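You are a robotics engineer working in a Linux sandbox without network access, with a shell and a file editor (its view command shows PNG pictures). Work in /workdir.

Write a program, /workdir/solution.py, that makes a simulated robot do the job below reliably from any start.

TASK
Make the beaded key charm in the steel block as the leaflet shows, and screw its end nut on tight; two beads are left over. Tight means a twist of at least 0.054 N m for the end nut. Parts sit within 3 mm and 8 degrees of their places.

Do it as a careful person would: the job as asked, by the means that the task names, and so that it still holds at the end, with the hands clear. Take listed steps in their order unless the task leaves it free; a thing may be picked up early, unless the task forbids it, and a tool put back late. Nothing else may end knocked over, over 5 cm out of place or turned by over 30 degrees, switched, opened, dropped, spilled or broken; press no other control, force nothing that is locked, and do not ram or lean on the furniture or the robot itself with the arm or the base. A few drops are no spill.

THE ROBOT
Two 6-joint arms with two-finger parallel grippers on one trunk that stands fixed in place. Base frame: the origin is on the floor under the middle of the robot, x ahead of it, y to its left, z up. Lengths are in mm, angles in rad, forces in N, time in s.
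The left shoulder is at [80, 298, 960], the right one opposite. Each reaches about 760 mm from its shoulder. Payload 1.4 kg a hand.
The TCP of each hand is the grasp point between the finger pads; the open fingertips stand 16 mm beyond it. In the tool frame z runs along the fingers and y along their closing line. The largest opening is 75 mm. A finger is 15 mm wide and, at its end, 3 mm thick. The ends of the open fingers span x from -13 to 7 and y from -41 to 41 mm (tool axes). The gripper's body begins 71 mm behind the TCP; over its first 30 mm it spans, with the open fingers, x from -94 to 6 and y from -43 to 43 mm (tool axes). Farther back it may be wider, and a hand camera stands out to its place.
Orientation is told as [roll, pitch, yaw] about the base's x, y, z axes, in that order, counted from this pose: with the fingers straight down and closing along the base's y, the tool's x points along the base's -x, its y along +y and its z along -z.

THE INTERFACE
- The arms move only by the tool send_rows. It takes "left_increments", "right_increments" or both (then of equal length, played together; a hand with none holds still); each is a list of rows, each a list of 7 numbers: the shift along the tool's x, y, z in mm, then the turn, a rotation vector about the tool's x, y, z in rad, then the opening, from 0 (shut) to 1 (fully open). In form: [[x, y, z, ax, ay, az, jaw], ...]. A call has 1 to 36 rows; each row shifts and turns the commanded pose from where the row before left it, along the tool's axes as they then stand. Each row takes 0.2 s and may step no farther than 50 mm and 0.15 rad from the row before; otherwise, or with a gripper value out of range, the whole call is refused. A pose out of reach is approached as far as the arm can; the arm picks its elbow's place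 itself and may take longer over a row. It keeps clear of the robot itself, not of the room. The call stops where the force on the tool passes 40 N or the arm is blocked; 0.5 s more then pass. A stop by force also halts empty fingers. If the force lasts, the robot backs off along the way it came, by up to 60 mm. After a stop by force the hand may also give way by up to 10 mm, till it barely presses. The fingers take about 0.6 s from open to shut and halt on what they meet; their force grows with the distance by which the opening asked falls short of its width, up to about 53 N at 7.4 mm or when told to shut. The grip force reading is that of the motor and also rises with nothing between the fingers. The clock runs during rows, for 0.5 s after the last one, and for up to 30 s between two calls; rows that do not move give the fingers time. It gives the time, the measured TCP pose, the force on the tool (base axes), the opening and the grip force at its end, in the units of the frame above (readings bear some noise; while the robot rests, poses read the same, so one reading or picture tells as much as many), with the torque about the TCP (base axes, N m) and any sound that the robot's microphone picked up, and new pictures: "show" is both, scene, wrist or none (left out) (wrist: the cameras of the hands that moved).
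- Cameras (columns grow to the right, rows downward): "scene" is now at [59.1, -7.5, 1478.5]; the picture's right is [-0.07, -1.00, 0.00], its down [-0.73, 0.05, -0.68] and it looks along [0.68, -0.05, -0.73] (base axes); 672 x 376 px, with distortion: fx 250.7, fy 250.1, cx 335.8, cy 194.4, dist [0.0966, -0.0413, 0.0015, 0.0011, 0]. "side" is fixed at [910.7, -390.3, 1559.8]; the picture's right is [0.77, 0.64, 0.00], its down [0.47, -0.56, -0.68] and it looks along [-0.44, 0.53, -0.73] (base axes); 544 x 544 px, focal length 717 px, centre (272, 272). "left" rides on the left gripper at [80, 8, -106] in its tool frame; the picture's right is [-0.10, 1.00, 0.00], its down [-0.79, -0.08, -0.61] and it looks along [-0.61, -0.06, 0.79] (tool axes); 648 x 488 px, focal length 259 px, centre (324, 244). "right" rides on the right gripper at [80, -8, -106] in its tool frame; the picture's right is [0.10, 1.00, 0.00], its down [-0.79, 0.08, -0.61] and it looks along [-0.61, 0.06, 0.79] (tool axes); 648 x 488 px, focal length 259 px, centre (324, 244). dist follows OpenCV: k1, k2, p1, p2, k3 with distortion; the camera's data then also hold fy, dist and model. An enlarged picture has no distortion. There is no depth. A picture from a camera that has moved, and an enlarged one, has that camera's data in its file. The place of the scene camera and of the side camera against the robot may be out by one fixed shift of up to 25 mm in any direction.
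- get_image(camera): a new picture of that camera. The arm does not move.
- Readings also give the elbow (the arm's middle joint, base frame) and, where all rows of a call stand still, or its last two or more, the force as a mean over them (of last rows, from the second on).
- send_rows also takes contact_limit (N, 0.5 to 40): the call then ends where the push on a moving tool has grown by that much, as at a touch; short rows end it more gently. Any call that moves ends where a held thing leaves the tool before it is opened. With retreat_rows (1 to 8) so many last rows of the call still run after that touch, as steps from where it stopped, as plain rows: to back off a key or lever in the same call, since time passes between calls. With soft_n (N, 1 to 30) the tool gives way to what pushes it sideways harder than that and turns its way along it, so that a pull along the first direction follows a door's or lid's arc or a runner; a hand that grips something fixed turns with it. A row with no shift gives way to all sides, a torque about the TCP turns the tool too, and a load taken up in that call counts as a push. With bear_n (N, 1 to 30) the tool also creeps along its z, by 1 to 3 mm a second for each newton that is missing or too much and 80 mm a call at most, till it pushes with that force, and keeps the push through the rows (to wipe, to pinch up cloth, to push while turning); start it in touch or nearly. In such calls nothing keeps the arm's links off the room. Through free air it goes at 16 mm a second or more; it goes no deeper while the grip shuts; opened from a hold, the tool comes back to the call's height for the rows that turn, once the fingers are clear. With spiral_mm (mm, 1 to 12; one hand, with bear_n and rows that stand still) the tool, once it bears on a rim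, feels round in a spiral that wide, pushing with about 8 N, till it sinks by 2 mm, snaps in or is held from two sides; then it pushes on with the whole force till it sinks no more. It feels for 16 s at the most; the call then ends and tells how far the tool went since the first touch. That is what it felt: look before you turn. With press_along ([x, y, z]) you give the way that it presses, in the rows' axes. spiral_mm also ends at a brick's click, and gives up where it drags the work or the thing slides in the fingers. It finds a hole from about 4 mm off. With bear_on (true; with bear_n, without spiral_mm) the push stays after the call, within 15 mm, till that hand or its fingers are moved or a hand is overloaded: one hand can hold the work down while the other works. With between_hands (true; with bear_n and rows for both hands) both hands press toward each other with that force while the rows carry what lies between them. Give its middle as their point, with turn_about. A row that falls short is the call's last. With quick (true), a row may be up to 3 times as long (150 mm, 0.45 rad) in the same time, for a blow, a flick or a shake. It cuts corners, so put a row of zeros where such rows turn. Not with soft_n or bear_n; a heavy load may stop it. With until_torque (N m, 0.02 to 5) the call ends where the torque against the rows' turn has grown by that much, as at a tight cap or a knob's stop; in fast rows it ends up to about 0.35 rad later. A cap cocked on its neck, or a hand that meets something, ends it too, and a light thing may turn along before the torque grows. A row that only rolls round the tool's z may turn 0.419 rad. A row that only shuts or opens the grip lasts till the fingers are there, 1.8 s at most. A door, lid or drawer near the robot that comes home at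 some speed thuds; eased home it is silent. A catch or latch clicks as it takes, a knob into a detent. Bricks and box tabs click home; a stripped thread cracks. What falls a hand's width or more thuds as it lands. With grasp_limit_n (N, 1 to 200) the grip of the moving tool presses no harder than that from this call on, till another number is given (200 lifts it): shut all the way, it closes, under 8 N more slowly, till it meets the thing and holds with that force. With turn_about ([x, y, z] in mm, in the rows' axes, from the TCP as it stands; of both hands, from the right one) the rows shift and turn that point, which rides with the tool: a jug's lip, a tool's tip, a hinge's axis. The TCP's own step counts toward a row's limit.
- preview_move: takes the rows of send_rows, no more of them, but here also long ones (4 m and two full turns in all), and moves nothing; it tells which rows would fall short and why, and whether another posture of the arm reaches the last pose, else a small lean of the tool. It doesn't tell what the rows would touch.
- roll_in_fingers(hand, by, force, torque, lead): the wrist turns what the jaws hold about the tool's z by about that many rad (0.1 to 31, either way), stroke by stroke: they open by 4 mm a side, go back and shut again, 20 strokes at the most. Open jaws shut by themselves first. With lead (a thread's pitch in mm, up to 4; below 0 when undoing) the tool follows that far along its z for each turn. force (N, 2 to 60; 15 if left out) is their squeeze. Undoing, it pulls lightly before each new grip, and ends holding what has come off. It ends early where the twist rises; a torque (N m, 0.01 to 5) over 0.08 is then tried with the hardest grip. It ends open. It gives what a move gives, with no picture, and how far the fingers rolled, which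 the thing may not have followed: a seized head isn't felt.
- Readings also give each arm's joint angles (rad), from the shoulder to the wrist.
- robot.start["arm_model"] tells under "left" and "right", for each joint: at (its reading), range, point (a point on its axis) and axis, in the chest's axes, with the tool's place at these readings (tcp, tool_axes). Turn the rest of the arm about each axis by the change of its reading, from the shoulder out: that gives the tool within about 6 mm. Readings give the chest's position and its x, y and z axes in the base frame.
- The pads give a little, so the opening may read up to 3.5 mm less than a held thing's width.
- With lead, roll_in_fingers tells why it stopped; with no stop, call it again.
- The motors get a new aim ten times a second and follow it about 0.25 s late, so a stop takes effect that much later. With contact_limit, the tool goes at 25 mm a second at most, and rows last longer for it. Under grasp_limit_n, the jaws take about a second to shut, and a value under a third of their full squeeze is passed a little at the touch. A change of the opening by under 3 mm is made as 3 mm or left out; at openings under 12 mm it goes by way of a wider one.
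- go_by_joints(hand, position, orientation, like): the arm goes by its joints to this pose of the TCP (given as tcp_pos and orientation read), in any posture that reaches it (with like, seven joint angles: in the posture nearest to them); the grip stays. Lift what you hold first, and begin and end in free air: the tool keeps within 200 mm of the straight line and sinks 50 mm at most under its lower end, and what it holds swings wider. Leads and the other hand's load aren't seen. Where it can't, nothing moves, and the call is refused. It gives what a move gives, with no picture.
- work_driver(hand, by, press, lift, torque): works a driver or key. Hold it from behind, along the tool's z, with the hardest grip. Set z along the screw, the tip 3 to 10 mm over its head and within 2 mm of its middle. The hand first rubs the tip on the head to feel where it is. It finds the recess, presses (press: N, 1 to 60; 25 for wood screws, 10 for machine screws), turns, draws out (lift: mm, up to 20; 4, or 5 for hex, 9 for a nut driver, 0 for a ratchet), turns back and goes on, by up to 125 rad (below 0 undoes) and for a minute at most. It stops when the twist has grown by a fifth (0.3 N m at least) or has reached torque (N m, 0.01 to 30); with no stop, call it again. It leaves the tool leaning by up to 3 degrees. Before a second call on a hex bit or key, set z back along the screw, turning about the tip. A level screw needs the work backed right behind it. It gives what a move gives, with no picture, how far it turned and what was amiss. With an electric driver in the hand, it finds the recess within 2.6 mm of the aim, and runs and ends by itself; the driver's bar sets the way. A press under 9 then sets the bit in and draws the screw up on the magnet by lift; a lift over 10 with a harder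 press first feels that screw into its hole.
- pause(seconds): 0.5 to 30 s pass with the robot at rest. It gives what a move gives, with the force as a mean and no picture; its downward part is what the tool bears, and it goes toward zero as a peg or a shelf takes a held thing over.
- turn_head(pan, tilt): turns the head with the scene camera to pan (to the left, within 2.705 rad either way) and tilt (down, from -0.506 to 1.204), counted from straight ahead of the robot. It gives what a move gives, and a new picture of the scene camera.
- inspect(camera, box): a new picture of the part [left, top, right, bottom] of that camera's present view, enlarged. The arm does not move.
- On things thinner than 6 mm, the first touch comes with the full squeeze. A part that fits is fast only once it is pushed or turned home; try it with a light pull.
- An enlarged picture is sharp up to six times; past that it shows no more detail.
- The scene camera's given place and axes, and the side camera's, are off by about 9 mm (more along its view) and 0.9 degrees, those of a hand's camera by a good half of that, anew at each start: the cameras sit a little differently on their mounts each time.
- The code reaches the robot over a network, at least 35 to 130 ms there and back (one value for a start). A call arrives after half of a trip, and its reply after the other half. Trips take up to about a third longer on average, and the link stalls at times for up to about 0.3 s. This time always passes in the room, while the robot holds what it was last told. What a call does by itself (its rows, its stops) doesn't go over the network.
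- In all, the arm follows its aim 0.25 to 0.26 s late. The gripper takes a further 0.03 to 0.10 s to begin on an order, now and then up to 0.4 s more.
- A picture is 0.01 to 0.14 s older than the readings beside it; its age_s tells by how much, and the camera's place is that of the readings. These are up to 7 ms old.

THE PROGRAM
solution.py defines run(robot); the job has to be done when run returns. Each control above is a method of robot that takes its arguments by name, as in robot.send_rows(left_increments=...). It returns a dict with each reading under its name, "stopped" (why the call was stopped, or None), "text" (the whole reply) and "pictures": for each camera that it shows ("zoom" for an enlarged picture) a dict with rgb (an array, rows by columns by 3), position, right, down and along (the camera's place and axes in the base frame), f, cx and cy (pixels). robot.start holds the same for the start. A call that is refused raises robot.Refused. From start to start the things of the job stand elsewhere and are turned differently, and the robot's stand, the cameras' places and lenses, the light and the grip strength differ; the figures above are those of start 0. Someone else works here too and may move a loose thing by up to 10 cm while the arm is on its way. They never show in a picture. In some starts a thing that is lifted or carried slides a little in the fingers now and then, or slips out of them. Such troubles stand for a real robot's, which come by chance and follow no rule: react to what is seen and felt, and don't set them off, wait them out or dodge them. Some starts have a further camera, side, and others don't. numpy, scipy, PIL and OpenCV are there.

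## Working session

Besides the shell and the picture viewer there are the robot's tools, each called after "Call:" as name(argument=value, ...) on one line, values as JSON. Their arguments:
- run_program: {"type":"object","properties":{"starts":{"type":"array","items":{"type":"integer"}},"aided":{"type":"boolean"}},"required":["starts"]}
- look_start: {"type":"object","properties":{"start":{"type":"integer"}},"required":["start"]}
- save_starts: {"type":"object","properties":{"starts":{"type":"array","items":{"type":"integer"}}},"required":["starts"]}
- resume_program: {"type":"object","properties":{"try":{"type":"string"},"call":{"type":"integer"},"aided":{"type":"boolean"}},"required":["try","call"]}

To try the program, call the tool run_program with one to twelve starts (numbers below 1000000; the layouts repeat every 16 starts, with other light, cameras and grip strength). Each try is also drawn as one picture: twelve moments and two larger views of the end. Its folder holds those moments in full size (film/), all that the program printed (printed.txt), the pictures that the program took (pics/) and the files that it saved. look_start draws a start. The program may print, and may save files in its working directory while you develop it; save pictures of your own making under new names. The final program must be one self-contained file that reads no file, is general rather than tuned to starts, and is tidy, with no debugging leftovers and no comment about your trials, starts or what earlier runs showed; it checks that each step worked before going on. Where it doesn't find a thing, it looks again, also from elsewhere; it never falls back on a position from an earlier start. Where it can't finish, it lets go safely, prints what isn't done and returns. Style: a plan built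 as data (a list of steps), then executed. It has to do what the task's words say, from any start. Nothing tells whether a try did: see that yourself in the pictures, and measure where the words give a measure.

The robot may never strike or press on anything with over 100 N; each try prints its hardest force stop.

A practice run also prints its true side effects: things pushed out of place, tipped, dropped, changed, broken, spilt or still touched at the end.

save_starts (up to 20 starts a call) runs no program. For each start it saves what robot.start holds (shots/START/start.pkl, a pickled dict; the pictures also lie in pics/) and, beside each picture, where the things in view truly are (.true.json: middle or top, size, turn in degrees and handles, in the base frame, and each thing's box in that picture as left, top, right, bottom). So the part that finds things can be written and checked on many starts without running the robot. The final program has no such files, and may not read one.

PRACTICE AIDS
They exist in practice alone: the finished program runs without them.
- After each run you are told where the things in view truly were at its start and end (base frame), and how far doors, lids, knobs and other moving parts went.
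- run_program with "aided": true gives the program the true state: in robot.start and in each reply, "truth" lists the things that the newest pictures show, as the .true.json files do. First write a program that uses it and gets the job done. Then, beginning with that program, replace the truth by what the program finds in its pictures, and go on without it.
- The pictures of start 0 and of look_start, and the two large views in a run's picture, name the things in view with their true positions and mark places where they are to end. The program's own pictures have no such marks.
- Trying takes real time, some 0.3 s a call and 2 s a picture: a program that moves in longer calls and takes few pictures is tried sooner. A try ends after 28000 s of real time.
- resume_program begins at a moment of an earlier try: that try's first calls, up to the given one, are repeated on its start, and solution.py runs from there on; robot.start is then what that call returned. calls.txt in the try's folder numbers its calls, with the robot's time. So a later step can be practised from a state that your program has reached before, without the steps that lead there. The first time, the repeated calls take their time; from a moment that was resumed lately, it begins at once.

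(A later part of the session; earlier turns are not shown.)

```bash
cd /workdir && cat src/30_things.py src/40_survey.py src/50_calibration.py
```

```text
# ---------------------------------------------------------------------------------- the things of the job

BLOCK_SIZE, BOARD_SIZE = (80.0, 60.0, 28.0), (150.0, 130.0, 6.0)
BORE, NUT_BORE = 2.55, 2.2
SLOT = mouth(rectangle(17, 5, BLOCK_SIZE[2]), 1, 1.0, 2.0)
BLOCK = Shape([prism(*BLOCK_SIZE[:2], 0, BLOCK_SIZE[2])],
              creases([rectangle(*BLOCK_SIZE[:2], z) for z in (0, BLOCK_SIZE[2])], 1.0, 4.0) + [SLOT], 4.0)
BLOCK_TOP = Shape([rectangle(*BLOCK_SIZE)], [SLOT], 5.0)
BOARD = Shape([prism(142, 122, BOARD_SIZE[2] - 1, BOARD_SIZE[2])], step=6.0, dark=True)


def on_table(x, y, yaw):
    return Pose([x, y, TABLE], about(2, yaw))


def slid(pose, step):
    """A pose shifted by step[:2] on the table and turned by step[2] about the vertical."""
    return Pose(pose.p + [step[0], step[1], 0], about(2, step[2]) @ pose.R)


def hole(end, height, sides=32):
    return mouth(ring(BORE if sides > 6 else 2.3, end * (height / 2 - 0.8), sides), end)


def chamfered(radius, height, flat, band, sides=32):
    """A bead with a straight band round its middle and a chamfer from there to each flat end."""
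    rings = [ring(r, z, sides) for r, z in ((flat, -height / 2), (radius, -band / 2), (radius, band / 2), (flat, height / 2))]
    return Shape([np.concatenate(rings)], creases(rings, 0.6) + [hole(end, height, sides) for end in (1, -1)])


def ball(radius, height):
    angles = np.linspace(-1, 1, 11) * np.arcsin(height / 2 / radius)
    return Shape([lathe(radius * np.stack([np.cos(angles), np.sin(angles)], 1))], [hole(end, height) for end in (1, -1)])


def directions(step, limit):
    """Evenly spread directions, up to limit degrees from the vertical."""
    return np.array([hand(yaw, rad(tilt))[:, 2] * -1 for tilt in np.arange(0, limit + 1, step)
                     for yaw in np.linspace(0, 2 * np.pi, max(1, round(360 / step * np.sin(rad(tilt)))), endpoint=False)])


@dataclass(eq=False)
class Kind:
    """A kind of part. Its z axis is the one that runs up the rod; width is what the fingers close on.

    The outline of a rounded one hardly tells how it is turned.
    """
    name: str
    shape: Shape
    width: float
    height: float
    colour: tuple
    rounded: bool = False
    faceted: bool = False
    one_way: bool = False

    @property
    def points(self):
        return self.shape.points

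    @property
    def thinnest(self):
        return min(self.width, self.height)

    @cached_property
    def turns(self):
        """All ways in which it may be turned, as far as they look different."""
        axes = swing(UP, unit(directions(12.85, 180 if self.one_way else 90) + [1e-6, 0, 0]))
        return (axes[:, None] @ about(2, rad(np.arange(0, 60, 15) if self.faceted else [0]))).reshape(-1, 3, 3)


NUT_PROFILE = [(5, -7.5), (7, -6.2), (8, -3.6), (8, 2.5), (7, 5.3), (4.7, 6.8), (2.5, 7.5)]
BRASS = Kind('brass spacer bead', chamfered(8, 10, 6, 6), 15.5, 10, (0.17, -0.52, -0.25))
BIRCH = Kind('round birch bead', ball(10.5, 18), 20.5, 18, (0.15, -0.26, -0.15), rounded=True)
TEAL = Kind('teal faceted bead', chamfered(10, 17, 6.5, 9, 6), 20, 17, (-0.82, 0.07, -0.55), faceted=True)
WHITE = Kind('white disc bead', chamfered(12.5, 11, 10.5, 7), 24.5, 11, (-0.03, 0.02, 0.3))
RED = Kind('round red bead', ball(9.5, 16), 18.5, 16, (0.95, 0.05, -0.8), rounded=True)
WALNUT = Kind('walnut barrel bead', chamfered(8, 20, 5.5, 15), 15.5, 20, (0.26, -0.15, -1.0))
BLUE = Kind('round blue bead', ball(10, 17), 19.5, 17, (-0.31, 0.58, -0.65), rounded=True)
YELLOW = Kind('yellow faceted bead', chamfered(9, 15, 5.8, 8, 6), 18, 15, (0.21, -1.06, -0.35), faceted=True)
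NUT = Kind('end nut', Shape([lathe(NUT_PROFILE)], [mouth(ring(NUT_BORE, -6.7), -1)]), 15.5, 15, (0, 0, -0.2),
           rounded=True, one_way=True)

ROD, TAB, COLLAR, THREAD = 113.0, 15.7, 3.0, 7.0
PITCH, THREAD_TURNS, NUT_ENDS = 0.7, 6, 0.7


def rod(low, high=ROD):
    """The bar's rod between two heights over the underside of its collar."""
    return lathe([(2, low), (2, high - 1), (1.2, high)], 16)


def bar_shape(length):
    """The bar's tab with its eye, its collar and so much of its rod."""
    tab = np.array([rectangle(width, 4, z) for width, z in ((10, -TAB), (16, 3 - TAB), (16, 0))])
    corners = [Edges.along(tab[:, k], np.sign(tab[0, k]) * EYE[:2]) for k in range(4)]
    eye = [Edges.along(ring(3.6, 2 * face)[:, [0, 2, 1]] - 8.3 * UP, face * EYE[1]) for face in (1, -1)]
    collar = [ring(radius, z) for radius, z in ((8, 0), (8, COLLAR - 0.6), (7.4, COLLAR))]
    return Shape([np.concatenate(tab), np.concatenate(collar), rod(COLLAR, length)], corners + eye + creases(collar, 0.6))


def slot_rim(chamfer, facing):
    """The inner (facing -1) or outer (1) rim of the slot's mouth; it bounds the dark on the far or the near side."""
    path = rectangle(16.6 + 2 * chamfer, 4.7 + 2 * chamfer, chamfer - 0.4)
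    return Edges.along(path, facing * unit(np.cross(UP, np.diff(path, axis=0)))[:, None], 1.0, True, 0.5)


BAR = Kind('charm bar', bar_shape(ROD), 4, ROD + TAB, (0, 0, 0), one_way=True)
BAR_FOOT = bar_shape(30)
STANDING_BAR = Shape(BAR.shape.solids[1:], step=2.0)
LYING_BAR = Shape(BAR.shape.solids, step=3.0)
OPEN_SLOT = Shape([], [slot_rim(0, -1), slot_rim(0.4, 1)])
SEATED_BAR = Shape(BAR_FOOT.solids[1:])

BEADS = [BRASS, BIRCH, TEAL, WHITE, RED, WALNUT, BRASS]
CHARM = [BAR, *BEADS, NUT]
LEFT_OVER = [BLUE, YELLOW]


# ---------------------------------------------------------------------------------- the survey

PLAN_AXES = about(2, np.pi / 2) @ DOWNWARD


def find_flat(view, top, shape, height, middle, taken):
    """The pose of the block or a board, from its top face, in a picture of the table; None if not there."""
    plan = view.patch(np.r_[middle[:2], TABLE + height], (1100, 700), 0.35, PLAN_AXES).without(taken, 4)
    scores, poses = search(plan, top, Pose(np.r_[middle[:2], TABLE], about(2, rad(np.arange(0, 180, 4)))), 480)
    start = poses[scores.argmax()]
    sight = unit(start.p - view.pose.p)
    x, (found,) = fit([(view, shape)], lambda x: [slid(start, x).moved(x[3] * sight)], (5, 5, 0.1, 40), (5, 4, 2.5, 1.5))
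    seen = found.support(slid(start, x).moved(x[3] * sight)) > 0.4 * found.length
    return (slid(start, x), found) if seen else None


def find_landmarks(view, middle):
    """The block and both boards: shape, pose and match of each. None unless all three are there."""
    found = []
    for top, shape, size in ((BOARD, BOARD, BOARD_SIZE), (BOARD, BOARD, BOARD_SIZE), (BLOCK_TOP, BLOCK, BLOCK_SIZE)):
        flat = find_flat(view, top, shape, size[2], middle, [f[1].place(prism(*BOARD_SIZE[:2], 0, 6)) for f in found])
        if flat is None:
            return None
        found.append((shape, *flat))
    return found[::-1]


LEAFLET_CORNERS = np.array([(40, 210, 130), (0, 210, 0), (0, -210, 0), (40, -210, 130)], float)
LEAFLET = Shape([], [Edges.along(LEAFLET_CORNERS, -EYE[0], 1.0, True, 6.0)], 6.0)


def find_leaflet(view, block):
    """The pose of the middle of the leaflet's foot; None if no leaflet stands near."""
    middle = block.p + [200, 0, 0]
    plan = view.patch(middle + [100, 0, 0], (1000, 700), 0.6, PLAN_AXES)
    scores, poses = search(plan, LEAFLET, Pose(middle, about(2, rad(np.arange(-35, 36, 1.5)))), 160)
    start = poses[scores.argmax()]
    x, (found,) = fit([(view, LEAFLET)], lambda x: [slid(start, x)], (5, 5, 0.03), (4, 2.5))
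    return slid(start, x) if found.weight.sum() > 0.3 * found.length else None


@dataclass
class Spot:
    """Something about as round and as large as a bead."""
    view: View
    place: np.ndarray
    roundness: float
    colour: np.ndarray


def colour_at(view, place, grey):
    """Redness, blueness and brightness round a place, against the colour grey of the table."""
    u, v = grid(*[np.linspace(-5, 5, 9) * view.scale(place)] * 2)
    red, green, blue = np.log((np.median(sample(view.rgb, view.project(place) + np.stack([u, v], 1)), 0) + 10) / (grey + 10))
    return np.array([red - green, blue - green, (red + green + blue) / 3])


def colour_misfit(kind, colour):
    """How unlike a kind a colour is; about 1 for the right kind."""
    wanted = np.array(kind.colour)
    return norm((colour - wanted) / np.r_[0.07 + 0.17 * np.abs(wanted[:2]), 0.35])


def round_spots(view, grey, block):
    patch = view.patch(view.on_level(np.array(view.free.shape[::-1]) / 2, TABLE), 520, 1.0)
    evidence = np.pad(patch.evidence[0], ((0, 0), (16, 16), (16, 16)))
    height, width = patch.free.shape
    best = np.zeros((height, width), np.float32)
    for radius in np.arange(6.5, 14, 0.75):
        total = np.zeros_like(best)
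        for k in range(DIRECTIONS):
            u, v = np.round(16 + radius * about(2, 2 * np.pi * k / DIRECTIONS)[:2, 0]).astype(int)
            total += evidence[k, v:v + height, u:u + width]
        best = np.maximum(best, total / DIRECTIONS)
    best = cv2.GaussianBlur(best, (0, 0), 0.8) * cv2.erode(patch.free, np.ones((13, 13)))
    v, u = np.nonzero((best == cv2.dilate(best, np.ones((15, 15)))) & (best > 0.07))
    low, high = (patch.on_level(np.stack([u, v], 1), TABLE + z) for z in (11, BLOCK_SIZE[2] + 8))
    places = np.where((np.abs(block.local(high)) < np.divide(BLOCK_SIZE, [2, 2, 0.5])).all(1)[:, None], high, low)
    return [Spot(view, place, roundness, colour_at(view, place, grey)) for place, roundness in zip(places, best[v, u])]


def distinct(spots):
    kept = []
    for spot in sorted(spots, key=lambda s: -s.roundness):
        if all(norm(spot.place - other.place) > 12 for other in kept):
            kept.append(spot)
    return kept[:30]


def find_thread(view, tip, reach):
    """The rod's tip within reach mm of a guess, from the ribs of its thread over the smooth shaft; None if not seen."""
    sight = unit(tip - view.pose.p)
    right = unit(np.cross(sight, UP))
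    base = tip - THREAD * UP + 2 * np.cross(right, UP)
    patch = view.patch(base, (2 * reach + 10, 2 * reach + 44), 8, np.stack([right, np.cross(sight, right), sight], 1))
    across = patch.scale(base)
    along = across * norm(sight[:2])
    grey = cv2.GaussianBlur(np.log(patch.rgb.mean(-1) + 25), (0, 0), 0.2 * across, sigmaY=0.5)
    ribs = np.abs(grey - cv2.GaussianBlur(grey, (1, 0), 0, sigmaY=0.3 * along))
    ribs = np.log(np.clip(cv2.GaussianBlur(ribs, (1, 0), 0, sigmaY=0.2 * along) / 0.004, 1, 10))
    ribs[cv2.erode(patch.free, np.ones((9, 5))) == 0] = 0.8

    def mean(image, middle, width, top, bottom):
        shift = np.float32([[1, 0, -middle * across], [0, 1, -(top + bottom) / 2 * along]])
        return cv2.warpAffine(cv2.blur(image, (int(width * across) | 1, int((bottom - top) * along) | 1)), shift, image.shape[::-1])

    score = (mean(ribs, 0, 3.6, -5.5, 0) - mean(ribs, 0, 3, 0, 8) + (mean(ribs, 0, 3.6, -1.5, 0) - mean(ribs, 0, 3, 0, 1.5)) / 2
             + sum(1.5 * mean(patch.evidence[0, 0], side, 0.6, 0, 14) for side in (-2, 2)))
    (u, v), du, dv = np.round(patch.project(base)).astype(int), int(reach * across), int(reach * along)
    _, best, _, where = cv2.minMaxLoc(score[v - dv:v + dv + 1, u - du:u + du + 1])
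    return tip + right * (where[0] - du) / across - UP * (where[1] - dv) / along if best > 1.6 else None


def find_hole(kind, view, centre):
    """The axes of a rounded part, if the view shows the sharp rim of its dark hole; else None."""
    grey = np.log(cv2.GaussianBlur(view.rgb.mean(-1), (0, 0), 0.15 * view.scale(centre)) + 10)
    axes = directions(3, 180)
    poses = Pose(centre, swing(UP, axes[dot(axes, unit(centre - view.pose.p)) > 0.3]))
    radius, z = NUT_BORE if kind is NUT else BORE, 0.8 - kind.height / 2
    inside, outside = (view.project(poses.place(ring(*rim, 16))) for rim in ((radius - 0.5, z), (radius + 0.5, z - 0.4)))
    step = np.percentile((sample(grey, outside) - sample(grey, inside)) * sample(view.free, inside), 30, axis=1)
    return poses.R[step.argmax()] if step.max() > 0.3 else None


def find_standing_bar(spots):
    """The bar, from the spot that is its collar; None if it does not stand."""
    upright = swing(UP, directions(3, 9))
    found = [observe([s.view], STANDING_BAR, Pose(s.view.on_level(s.view.project(s.place), TABLE + 25) - COLLAR * UP, upright),
                     4, 0.02, 1) for s in spots if norm(s.colour[:2]) < 0.3]
    return max([seen for seen in found if seen.quality[0] > 0.3 and seen.score > 25], key=lambda s: s.score, default=None)


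def lying(yaw, spin, tilt=93):
    return about(2, rad(yaw)) @ about(1, rad(tilt)) @ about(2, rad(spin))


def lying_bars(view, middle, count=4):
    """The likeliest poses of a bar that lies on the table, which are all well apart."""
    found = []
    while len(found) < count:
        plan = view.without([pose.place(BAR.points) for pose in found], 3).patch(middle + 9 * UP, (1000, 560), 0.7, PLAN_AXES)
        scores, poses = search(plan, LYING_BAR, Pose(middle + 9 * UP, lying(np.arange(0, 360, 2), 90)), (450, 230))
        found.append(poses[scores.argmax()])
    return found


def identify(spots, kinds, ruled_out):
    """Which spot is which of the kinds: for each, how it is seen, or None."""
    cost, found = np.zeros((len(kinds), len(spots) + len(kinds))), {}
    for k, kind in enumerate(kinds):
        for s, spot in enumerate(spots):
            misfit = colour_misfit(kind, spot.colour)
            if misfit < 3.5 and not any(other is kind and norm(place - spot.place) < 15 for other, place in ruled_out):
                if (kind, s) not in found:
                    found[kind, s] = observe([spot.view], kind.shape, Pose(spot.place, kind.turns), 3, tries=2)
                cost[k, s] = min(0.05 * misfit ** 2 + 0.25 - found[kind, s].quality[0] - spot.roundness, 0)
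    return [found[kinds[k], s] if cost[k, s] < 0 else None for k, s in zip(*linear_sum_assignment(cost))]


# ---------------------------------------------------------------------------------- measuring the robot

FINGER_OUTLINE = np.array([(-32.1, 38.3, -19.7), (-17.9, 38, -0.3), (-5.7, 38.3, 16), (6.1, 38.3, 16), (6.1, 40.2, 15.9),
                           (8.2, 44.8, -15), (10.2, 52.6, -36)])
OPEN_FINGERS = Shape([], [Edges.along((FINGER_OUTLINE * [1, s, 1])[::s], unit(EYE[0] - UP), 1.0, True) for s in (1, -1)])
HEAD_SPREAD = np.array([15, 15, 22, 0.016, 0.016, 0.016])
LANDMARK_SPREAD = np.array([40, 40, 0.1])


def find_eye(pictures, given):
    """The camera's pose on the tool, from the open fingers, which stay dark in all of its pictures."""
    view = View.of({**pictures[0], 'rgb': np.max([p['rgb'] for p in pictures], 0)}, given)
    depths = Pose(np.arange(-16, 17, 4)[:, None] * unit(given.p))
    scores, poses = search(view.patch(np.zeros(3), (170, 100), 1.8), OPEN_FINGERS, depths, 16)
    start = poses[scores.argmax()]
    x, (found,) = fit([(view, OPEN_FINGERS)], lambda x: [start.nudged(x)], (4, 4, 4, 0.003, 0.001, 0.003), (4, 3, 2, 1.5))
    if found.support(start.nudged(x)) < 0.4 * found.length:
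        raise Trouble('the fingers are not made out in the pictures')
    return start.nudged(x).inverse() @ given


def beyond_fingers(picture, pose):
    """A whole picture of a hand's camera, without the part where the hand itself is."""
    view = View.of(picture, pose)
    view.free[205:, 120:550] = 0
    return view


def fit_landmarks(view, landmarks, reaches, start=Pose(np.zeros(3))):
    """Matches all landmarks in one picture; start is the motion that takes them to where it shows them."""
    def poses(x):
        moved = start @ view.pose.nudged(x[:6]) @ view.pose.inverse()
        return [moved @ slid(pose, x[6 + 3 * k:9 + 3 * k]) for k, (_, pose) in enumerate(landmarks)]

    spread = np.r_[10, 10, 10, 0.03, 0.03, 0.03, np.tile([1.0, 1.0, 0.005], len(landmarks))]
    x, matches = fit([(view, shape) for shape, _ in landmarks], poses, spread, reaches)
    return matches, np.array([m.support(pose) for m, pose in zip(matches, poses(x))])


def register(view, landmarks):
    """Matches the landmarks in a hand's picture whose pose is only roughly known."""
    block = landmarks[0][1]
    together = Shape([pose.place(shape.solids[0]) - block.p for shape, pose in landmarks], step=9.0, dark=True)
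    pitch, yaw, roll, ahead = grid(rad([-7, 0, 7]), rad([-7, 0, 7]), rad(np.arange(-9, 10, 3)), (-25, 0, 25))
    cameras = view.pose @ Pose(ahead[:, None] * UP, turn(np.stack([pitch, yaw, roll], 1)))
    coarse = view.patch(view.pose.at([0, -150, 300]), (760, 300), 0.45, view.pose.R)
    scores, poses = search(coarse, together, cameras @ view.pose.inverse() @ Pose(block.p), 30)
    tries = [fit_landmarks(view, landmarks, (7, 5, 3, 2, 1.5), poses[k] @ Pose(-block.p)) for k in np.argsort(-scores)[:5]]
    return max(tries, key=lambda t: t[1].sum())


@dataclass
class Sighting:
    """The landmarks as one picture shows them: from the head (side None), or from an arm at the joint angles q."""
    side: str
    q: np.ndarray
    given: Pose
    matches: list


def adjust(sightings, landmarks, arms):
    """The landmarks, the head camera's error and the arms' calibrations that agree best with all sightings."""
    sides = list(arms)
    sizes = np.cumsum([6, 3 * len(landmarks)] + [len(Calibration.SPREAD)] * len(sides))[:-1]

    def unpack(x):
        head, steps, *errors = np.split(x, sizes)
        placed = [(shape, slid(pose, step)) for (shape, pose), step in zip(landmarks, steps.reshape(-1, 3))]
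        return placed, head, {side: Calibration(side, arms[side].eye, e) for side, e in zip(sides, errors)}

    def misses(x):
        placed, head, fitted = unpack(x)
        found = []
        for s in sightings:
            back = (fitted[s.side].camera(s.q) if s.side else s.given.nudged(head)).inverse()
            found.append(np.concatenate([m.misses(m.view.pose @ back @ pose) for m, (_, pose) in zip(s.matches, placed)]))
        return found

    weights = [np.concatenate([m.weight for m in s.matches]) / 50 for s in sightings]
    spread = np.concatenate([HEAD_SPREAD, np.tile(LANDMARK_SPREAD, len(landmarks))] + [Calibration.SPREAD] * len(sides))
    x = np.zeros(len(spread))
    for noise in (20, 6, 2, 1, 1):
        x = solve(lambda x: np.concatenate(misses(x)), np.concatenate(weights), x, spread, noise, rounds=1)
    return *unpack(x), np.array([(w * (np.abs(m) < 1.5)).sum() for m, w in zip(misses(x), weights)])
```

```bash
cd /workdir && cat src/60_room.py src/70_arm.py
```

```text
# ---------------------------------------------------------------------------------- what is where

# Across a finger, from its tip back: z, least x, greatest x, thickness (tool axes).
FINGER = np.array([(16, -5.7, 6.1, 2.5), (10, -11, 6.5, 3), (3, -17, 7, 4), (-5, -24, 7.5, 5), (-15, -34, 8, 6.5),
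                   (-28, -49, 9.5, 12), (-42, -72, 11, 18), (-56, -95, 12, 26), (-70, -95, 12, 30)], float)
# The rest of the hand as balls: x, y, z, radius.
HAND = np.array([(x, y, -88, 20) for x in (-80, -55, -30, -5) for y in (-40, 0, 40)]
                + [(-44, 0, z, 34) for z in (-120, -150, -180)] + [(x, 0, -122, 16) for x in (5, 30, 55)]
                + [(86, y, -117, 19) for y in (-8, 8)], float)
LINK_RADIUS = 42.0
TRUNK = [[0, 0, 0, 190, 400, 0, 885], [0, 0, 0, 0, 0, 70, 2000]]


def finger_points(rows, opening, side, step):
    return np.array([(x, side * (opening / 2 + y), z) for z, low, high, thickness in rows
                     for x in np.linspace(low, high, int((high - low) / step(z)) + 2) for y in (0, thickness)])


def finger_solids(opening, side):
    return [finger_points(rows, opening, side, lambda z: 100) for rows in (FINGER[:5], FINGER[4:])]


@lru_cache
def hand_balls(opening):
    fingers = np.concatenate([finger_points(FINGER, opening, side, lambda z: 7 + (16 - z) / 4) for side in (1, -1)])
    return np.concatenate([np.c_[fingers, np.clip(1.5 - fingers[:, 2] / 15, 1.5, 4.5)], HAND])


def gaps(points, prisms):
    """How far points are from prisms that stand on the floor: x, y, heading, half length and width, rounding, top."""
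    x, y, angle, length, width, rounding, top = np.asarray(prisms, np.float32).T
    points = points.astype(np.float32)[..., None, :]
    dx, dy = points[..., 0] - x, points[..., 1] - y
    a, b = np.abs(dx * np.cos(angle) + dy * np.sin(angle)) - length, np.abs(dy * np.cos(angle) - dx * np.sin(angle)) - width
    beside = np.hypot(np.maximum(a, 0), np.maximum(b, 0)) + np.minimum(np.maximum(a, b), 0) - rounding
    above = points[..., 2] - top
    return (np.hypot(np.maximum(beside, 0), np.maximum(above, 0)) + np.minimum(np.maximum(beside, above), 0)).min(-1)


def box(pose, length, width, height):
    return [*pose.p[:2], heading(pose.R[:, 0]), length / 2, width / 2, 0, TABLE + height]


def post(place, radius, top):
    return [*place[:2], 0, 0, 0, radius, top]


@dataclass(eq=False)
class Part:
    """A part on the table, or in a hand (then its pose is in the tool's axes). Of a studied one, the hole is known."""
    kind: Kind
    pose: Pose
    studied: bool = False
    mishaps: int = 0

    def prisms(self):
        if self.kind is BAR:
            return [post(p, 9 if z < 10 else 4, p[2] + 4) for z in range(-12, 114, 10) for p in [self.pose.at(z * UP)]]
        points = self.pose.place(self.kind.points)
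        return [post(self.pose.p, norm((points - self.pose.p)[:, :2]).max(), points[:, 2].max())]

    @property
    def standing(self):
        return self.kind is BAR and self.pose.z[2] > 0.9

    @property
    def middle(self):
        return self.pose.at(45 * UP * (self.kind is BAR))

    def balls(self):
        if self.kind is BAR:
            return np.array([(*self.pose.at(z * UP), 9 if z < 10 else 3) for z in range(-8, 114, 12)])
        return np.array([(*self.pose.p, norm(self.kind.points).max())])


@dataclass
class Room:
    """The things as they were last seen. stack lists what is in the block, from the bar up."""
    landmarks: list = field(default_factory=list)
    leaflet: Pose = None
    stand: np.ndarray = None
    parts: list = field(default_factory=list)
    strays: list = field(default_factory=list)
    stack: list = field(default_factory=list)

    @property
    def block(self):
        return self.landmarks[0][1]

    @property
    def seat(self):
        """The bar's pose when it is in the slot."""
        return self.block.moved(BLOCK_SIZE[2] * UP)

    @property
    def beads(self):
        return self.stack[1:len(BEADS) + 1]

    @property
    def filled(self):
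        """How high the beads reach over the seat."""
        return COLLAR + sum(kind.height for kind in self.beads)

    def update_landmarks(self, found):
        """Takes over the poses of those landmarks that have been moved."""
        for k, (shape, known) in enumerate(self.landmarks):
            seen = min((pose for other, pose in found if other is shape), key=lambda pose: norm(pose.p - known.p))
            if norm(seen.p - known.p) > 5 or abs(dot(seen.R[:, 0], known.R[:, 1])) > 0.05:
                self.landmarks[k] = shape, seen

    def board_under(self, point):
        return min((pose for _, pose in self.landmarks[1:]), key=lambda pose: norm(pose.p - point))

    def place_of(self, kind):
        """The pose that the next part will have."""
        height = ROD + NUT_ENDS + THREAD_TURNS * PITCH if kind is NUT else self.filled + kind.height / 2
        return self.seat.moved(UP * height * (kind is not BAR))

    def ground(self, margin=0.0):
        """The table and the boards, these made wider by a margin."""
        size = np.add(BOARD_SIZE, [2 * margin, 2 * margin, 0])
        return [[0, 0, 0, 3000, 3000, 0, TABLE]] + [box(pose, *size) for _, pose in self.landmarks[1:]]

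    def level(self, points):
        """The height of the table, board or block under points."""
        flat = points * [1, 1, 0]
        on_board, on_block = (gaps(flat, prisms) for prisms in (self.ground()[1:], [box(self.block, *BLOCK_SIZE)]))
        return TABLE + np.maximum(BOARD_SIZE[2] * (on_board < -1.5), BLOCK_SIZE[2] * (on_block < -4))

    def resting(self, kind, pose):
        """The pose lowered or raised until the part just lies on the ground."""
        points = pose.place(kind.points)
        return pose.moved((self.level(points) - points[..., 2]).max(-1)[..., None] * UP)

    def grounded(self, kind, seen, doubt):
        """Where on the last line of sight a part lies, by its size (good to doubt mm), the other views and the ground."""
        R = seen.poses.R[0]
        for even in (np.sign(R[2, 2]) * UP, unit(R[:, 2] * [1, 1, 0])) * (kind is not BAR):
            if dot(R[:, 2], even) > np.cos(rad(11)):
                R = swing(R[:, 2], even) @ R
        places = Pose(seen.poses.p[-1] + np.arange(-30, 30, 0.25)[:, None] * seen.sights[-1], R)
        off = places.p[:, None] - seen.poses.p
        along = dot(off, seen.sights)
        misfit = ((along / doubt) ** 2 + dot(off, off) - along ** 2).sum(1)
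        height = (places.p - self.resting(kind, places).p)[:, 2]
        return places[(misfit + np.minimum((height / 1.2) ** 2, 9)).argmin()]

    def grey(self, views):
        """The colour of the bare table in these views."""
        x, y = grid(np.arange(-150, 111, 10), np.arange(-400, 401, 10))
        points = self.block.p + np.stack([x, y, 0 * x], 1)
        points = points[gaps(points, self.ground()[1:]) > 12]
        return np.median(np.concatenate([sample(view.rgb, view.project(points))[view.shows(points)] for view in views]), 0)

    def obstacles(self, without=None):
        """All that stands on the ground, the robot's trunk, and fences to both sides."""
        prisms = TRUNK + [[0, 1080 * s, 0, 2000, 500, 0, 2000] for s in (1, -1)]
        if self.landmarks:
            prisms.append(box(self.block, *BLOCK_SIZE))
        if not self.parts:
            prisms += [box(pose, *BOARD_SIZE[:2], 150) for _, pose in self.landmarks[1:] if not self.stack]
        if self.leaflet is not None:
            prisms += [box(self.leaflet @ Pose([back + 90, 0, 0]), 180, 430, height)
                       for back, height in ((-3, 30), (5, 90), (22, 160), (42, 290))]
        if self.stand is not None:
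            prisms.append(box(Pose(self.stand, self.board_under(self.stand).R), 32, 16, 18))
        if self.stack:
            prisms += [post(self.seat.p, 2.5, self.seat.p[2] + ROD)]
            heights = self.seat.p[2] + COLLAR + np.cumsum([0] + [kind.height for kind in self.stack[1:]])
            prisms += [post(self.seat.p, max(kind.width / 2, 8), top) for kind, top in zip(self.stack, heights)]
        prisms += [post(place, 12, TABLE + 26) for place in self.strays]
        return prisms + [prism for part in self.parts if part is not without for prism in part.prisms()]

    def rod_top(self):
        """The upper end of the rod with the beads that are near it; its origin is the rod's tip."""
        solids, low = [], COLLAR - ROD
        for kind in self.beads:
            if low > -45:
                solids += [solid + (low + kind.height / 2) * UP for solid in kind.shape.solids]
            low += kind.height
        return Shape(solids + [rod(max(low, -40), 0)] * (NUT not in self.stack))

    def rims(self):
        """The edges of the boards and of the block, as solids."""
        outlines = [(pose, BOARD_SIZE, 4) for _, pose in self.landmarks[1:]] + [(self.block, BLOCK_SIZE, 0)]
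        return [pose.place(np.concatenate([rectangle(length - inset, width - inset, z)[k:k + 2]
                                           for inset, z in ((0, 0), (0, height), (2 * rim, height))]))
                for pose, (length, width, height), rim in outlines for k in range(4)]

    def backdrop(self):
        """The solids that a search of the table has to leave out."""
        solids = [self.seat.place(rectangle(18, 6, 0))]
        if self.leaflet is not None:
            solids.append(self.leaflet.place(np.array([(0, 210, 0), (0, -210, 0), (90, 210, 290), (90, -210, 290)], float)))
        if self.stack:
            solids += [self.seat.place(lathe([(14, 0), (14, self.filled)])), self.seat.place(rod(0))]
        return solids


# ---------------------------------------------------------------------------------- moving an arm

MOST_ROWS = 36
ROW_SHIFT, ROW_TURN = 38.0, 0.13
JOINT_LAG = np.array([2.0, 5.8, 3.3, 4.0, 4.4, 3.3]) / 1000


def read_pose(reply, side):
    roll, pitch, yaw = reply[side + '_orientation']
    return Pose(reply[side + '_tcp_pos'], about(2, yaw) @ about(1, pitch) @ about(0, roll) @ DOWNWARD)


def zoom_box(lens, uv, least):
    """The box of a camera's picture, of the same shape as the whole, that takes in these pixels."""
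    size = np.array(lens['rgb'].shape[1::-1], float)
    share = np.clip(((uv.max(0) - uv.min(0)) / size).max(), least / size[0], 1)
    corner = np.clip((uv.max(0) + uv.min(0) - share * size) / 2, 0, (1 - share) * size)
    return [int(v) for v in np.r_[corner, corner + share * size]]


def around(point, radius):
    return point + radius * np.r_[EYE, -EYE]


class Arm:
    """One arm with its hand and camera. Poses are true ones, unless they are called read or sent."""

    def __init__(self, robot, side, room):
        self.robot, self.side, self.room = robot, side, room
        self.other = self.held = None
        self.failures = []
        picture = robot.start['pictures'][side]
        self.lens = picture
        self.calibration = Calibration(side, read_pose(robot.start, side).inverse() @ camera_pose(picture))
        self.grey = None
        self.jaw = robot.start[side + '_opening']
        self.note(robot.start)
        self.anchor()

    def note(self, reply):
        self.read = read_pose(reply, self.side)
        self.q = joints_for(self.side, self.read)
        self.opening, self.squeeze = reply[self.side + '_opening'], reply[self.side + '_finger_force']
        self.moment = np.array(reply[self.side + '_moment'])

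    def anchor(self):
        """Takes the arm to be commanded to where it is."""
        self.sent, self.target = self.read, self.tool

    @property
    def tool(self):
        return self.calibration.tool(self.q)

    @property
    def camera(self):
        return self.calibration.camera(self.q)

    @property
    def load(self):
        return self.tool @ self.held.pose

    def grips(self, kind):
        return self.squeeze > 2.5 and self.opening > 0.25 * kind.thinnest

    def command(self, path, pace=1.0, still=1, **options):
        """Runs through a list of joint angles, leading each joint by as much as friction holds it back."""
        rows = []
        for before, q in zip([self.q, *path], path):
            start, end = self.sent, tool_at(self.side, q + JOINT_LAG * np.clip((q - before) / 0.003, -1, 1))
            count = int(max(norm(end.p - start.p) / ROW_SHIFT, norm(turn_of(start.R.T @ end.R)) / ROW_TURN) / pace) + 1
            for k in range(1, count + 1):
                pose = start.toward(end, k / count)
                step, self.sent = self.sent.inverse() @ pose, pose
                rows.append([*step.p, *turn_of(step.R)])
            self.target = self.calibration.tool(q)
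        rows = [[*map(float, row), float(np.clip(self.jaw / FULL_OPENING, 0, 1))] for row in rows + [[0] * 6] * still]
        for first in range(0, len(rows), MOST_ROWS):
            try:
                reply = self.robot.send_rows(**{self.side + '_increments': rows[first:first + MOST_ROWS]}, **options)
            except self.robot.Refused:
                self.anchor()
                raise
            self.note(reply)
            if reply['stopped']:
                self.anchor()
            if self.held and not self.grips(self.held.kind):
                name, self.held = self.held.kind.name, None
                raise Trouble(f'the {name} has slipped from the fingers')
            if reply['stopped']:
                if 'until_torque' in options:
                    return reply
                raise Trouble(f'the {self.side} arm was stopped: {reply["stopped"]}')
        return reply

    def reach(self, pose):
        """The joint angles for a pose that the arm is to go to."""
        q = self.calibration.joints(pose)
        if joint_room(q, -1.28) < -0.02:
            raise Trouble(f'the {self.side} arm cannot reach there')
        return q

    def move(self, *poses, **options):
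        """Moves straight from pose to pose."""
        path = [self.reach(pose) for pose in poses]
        if self.distance_to_other(np.array(path), self.opening, self.held).min() < 12:
            self.other.park()
        return self.command(path, **options)

    def shift(self, by, **options):
        """Moves straight by so much, or as far that way as the arm can."""
        poses = self.target.moved(np.linspace(1, 0.1, 10)[:, None] * by)
        self.move(poses[(joint_room(self.calibration.joints(poses), -1.25) > 0).argmax()], **options)

    def steer(self, way=np.zeros(3)):
        """Makes up, in the coming commands, for a share of the tool's present lag, except along the way."""
        lag = self.target.p - self.tool.p
        self.sent = Pose(self.sent.p - 0.3 * (lag - way * dot(lag, way)),
                         turn(0.3 * turn_of(self.tool.R @ self.target.R.T)) @ self.sent.R)

    def settle(self, goal, within):
        """Moves straight to a pose in free air, and again if the tool comes to rest too far from it."""
        for _ in range(4):
            self.move(goal, still=0)
            self.steer()
            if norm(goal.p - self.tool.p) < within and norm(turn_of(goal.R @ self.tool.R.T)) < 0.015:
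                break

    def creep(self, goal, way, step, guided=0.0, press=6.5):
        """Goes along the way to the goal in short steps, steered by the readings but for the last guided mm.

        Gives the distance that is left, if something holds the tool back by press mm.
        """
        for _ in range(40):
            left, lag = dot(goal.p - self.tool.p, way), dot(self.target.p - self.tool.p, way)
            if left < 0.8 or lag > press:
                break
            self.move(goal.moved(way * (lag - left + min(step, left))), still=0)
            if dot(goal.p - self.tool.p, way) > guided:
                self.steer(way)
        return left

    def circle(self, radius, twist):
        """Rubs the held part round its place in two circles, turning it to and fro by twist degrees."""
        middle, angles = self.target, np.linspace(0, 4 * np.pi, 17)
        turned = middle.turned(about(2, rad(twist) * np.sin(1.5 * angles)), self.load.p)
        self.move(*turned.moved(radius * about(2, angles)[..., 0]), middle)

    def open(self, opening):
        self.held, self.jaw = None, min(opening, FULL_OPENING)
        self.command([], still=2)

    def release(self):
        """Opens the fingers and draws them back."""
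        self.open(self.opening + 16)
        self.shift(10 * UP - 45 * self.target.z)

    def close(self, force):
        self.jaw = 0.0
        self.command([], still=2, grasp_limit_n=force)

    # ------------------------------------------------------------------ keeping clear

    def balls(self, q, opening, held=None):
        """The forearm, the hand and what it holds as balls, at these joint angles: centres and radii."""
        local = hand_balls(round(opening))
        local = local if held is None else np.concatenate([local, held.balls()])
        (_, elbow, wrist, flange), _ = arm_chain(self.side, q + self.calibration.offsets)
        links = np.stack([elbow + share * (wrist - elbow) for share in (0, 0.25, 0.5, 0.75, 1)] + [flange], -2)
        return (np.concatenate([self.calibration.tool(q).place(local[:, :3]), links], -2),
                np.r_[local[:, 3], np.full(6, LINK_RADIUS)])

    def clearance(self, q, prisms, opening, held=None):
        centres, radii = self.balls(q, opening, held)
        return (gaps(centres, prisms) - radii).min(-1)

    def distance_to_other(self, q, opening, held=None):
        centres, radii = self.balls(q, opening, held)
        theirs, their_radii = self.other.balls(self.other.q, self.other.opening, self.other.held)
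        apart = cdist(centres.reshape(-1, 3), theirs) - their_radii
        return (apart.min(1).reshape(centres.shape[:-1]) - radii).min(-1)

    def back_off(self):
        """Frees a hand that is close to something: what it holds is lifted, clear of the rod; empty fingers draw back."""
        room = self.room
        if self.clearance(self.q, room.ground() + room.obstacles(), self.opening, self.held) < 12:
            if self.held:
                below_tip = room.seat.at(ROD * UP) - self.load.p
                self.shift(UP * max(25, 25 + below_tip[2] * bool(room.stack and norm(below_tip[:2]) < 15)), pace=0.4)
            else:
                self.release()

    def leg(self, start, end):
        """Joint angles from start to end, about a row apart."""
        a, b = tool_at(self.side, start), tool_at(self.side, end)
        size = max(np.abs(end - start).max() / 0.11, norm(b.p - a.p) / 30, norm(turn_of(a.R.T @ b.R)) / 0.11)
        return start + np.linspace(0, 1, int(size) + 2)[1:, None] * (end - start)

    def route(self, end):
        """A path of joint angles to end that keeps clear of everything: straight, or by way of raised poses."""
        prisms, opening = self.room.ground() + self.room.obstacles(), max(self.opening, self.jaw)

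        def room_at(q):
            return np.minimum(self.clearance(q, prisms, opening, self.held), self.distance_to_other(q, opening, self.held) - 12)

        def detours(q):
            tool = self.calibration.tool(q)
            up, back = grid((35, 70, 120, 180), (0, 60, 130))
            outward = unit((tool.p - arm_base(self.side)) * [1, 1, 0])
            raised = self.calibration.joints(tool.moved(up[:, None] * UP - back[:, None] * outward))
            return [q] + list(raised[joint_room(raised) > 0.03])

        ends = [(tool_at(self.side, q).p, room_at(q)) for q in (self.q, end)]
        if ends[1][1] < 0:
            return None

        @lru_cache(None)
        def clear(start, stop):
            path = self.leg(np.array(start), np.array(stop))
            path = np.concatenate([path, (path + np.r_[[start], path[:-1]]) / 2])
            tips = tool_at(self.side, path).p
            needed = np.minimum(16, np.min([room - 1.5 + 0.15 * np.maximum(norm(tips - p) - 35, 0) for p, room in ends], 0))
            return bool((room_at(path) >= needed).all())

        ready = self.calibration.joints(Pose([290, 300 * SIDES[self.side], 1010], hand(0.0, 0.4)))
        routes = [[self.q, a, *via, b, end] for a in detours(self.q) for b in detours(end) for via in ([], [ready])]
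        for stops in sorted(routes, key=lambda stops: np.abs(np.diff(stops, axis=0)).max(1).sum()):
            legs = [(a, b) for a, b in zip(stops, stops[1:]) if a is not b]
            if all(clear(tuple(a), tuple(b)) for a, b in legs):
                return np.concatenate([self.leg(a, b) for a, b in legs])
        return None

    def travel(self, goal, jaw=None, **options):
        """Takes the tool to a pose through free air; the other arm makes way if it has to."""
        end = self.reach(goal)
        self.jaw = self.jaw if jaw is None else jaw
        path = self.route(end)
        if path is None and not self.other.held and not self.other.parked:
            self.other.park()
            path = self.route(end)
        if path is None:
            raise Trouble(f'the {self.side} arm finds no free way')
        reply = self.command(path, **options)
        self.steer()
        return reply

    @property
    def parking(self):
        return Pose([235, 440 * SIDES[self.side], 1000], DOWNWARD)

    @property
    def parked(self):
        return norm(self.tool.p - self.parking.p) < 40

    def park(self):
        if not self.parked:
            path = self.route(self.calibration.joints(self.parking))
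            if path is None:
                raise Trouble(f'the {self.side} arm finds no free way back')
            self.command(path)

    # ------------------------------------------------------------------ looking

    def faces(self, point):
        """Whether a point is near, and in the part of the picture beyond the fingertips."""
        u, v, depth = self.camera.local(point)
        return 0 < depth < 330 and abs(u / depth) < 0.7 and -0.8 < v / depth < -0.15

    def sees_colour(self, kind, seen):
        """Whether the last view, one of this hand, shows the colour of that kind of part."""
        colour = colour_at(seen.views[-1], seen.poses.p[-1], self.grey)
        return kind is BAR or colour_misfit(kind, colour) < min(3, *(colour_misfit(k, colour) for k in CHARM + LEFT_OVER)) + 2

    def photo(self, points):
        """An enlarged picture of these points, without the hand's own fingers."""
        uv = View.of(self.lens, self.camera).project(points)
        picture = self.robot.inspect(camera=self.side, box=zoom_box(self.lens, uv, 108))['pictures']['zoom']
        fingers = [self.tool.place(solid) for side in (1, -1) for solid in finger_solids(self.opening, side)]
        return View.of(picture, self.camera).without(fingers, 0.5)


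class Head:
    """The head and its camera; error is how that camera truly sits against its given pose."""

    def __init__(self, robot):
        self.robot, self.error = robot, np.zeros(6)
        self.lens = self.aimed = None

    def aim(self, pan, tilt):
        if self.aimed != (pan, tilt):
            self.aimed, self.lens = (pan, tilt), self.robot.turn_head(pan=pan, tilt=tilt)['pictures']['scene']

    @property
    def given(self):
        return camera_pose(self.lens)

    def photo(self, point, width):
        """An enlarged picture round a point; width is that of the view over its distance."""
        lens, pose = self.lens, self.given.nudged(self.error)
        flat = pose.local(point)[:2] / pose.local(point)[2]
        flat = flat * np.polyval([lens['dist'][1], lens['dist'][0], 1], dot(flat, flat))
        part = zoom_box(lens, lens['f'] * flat[None] + [lens['cx'], lens['cy']], width * lens['f'])
        return View.of(self.robot.inspect(camera='scene', box=part)['pictures']['zoom'], pose)
```

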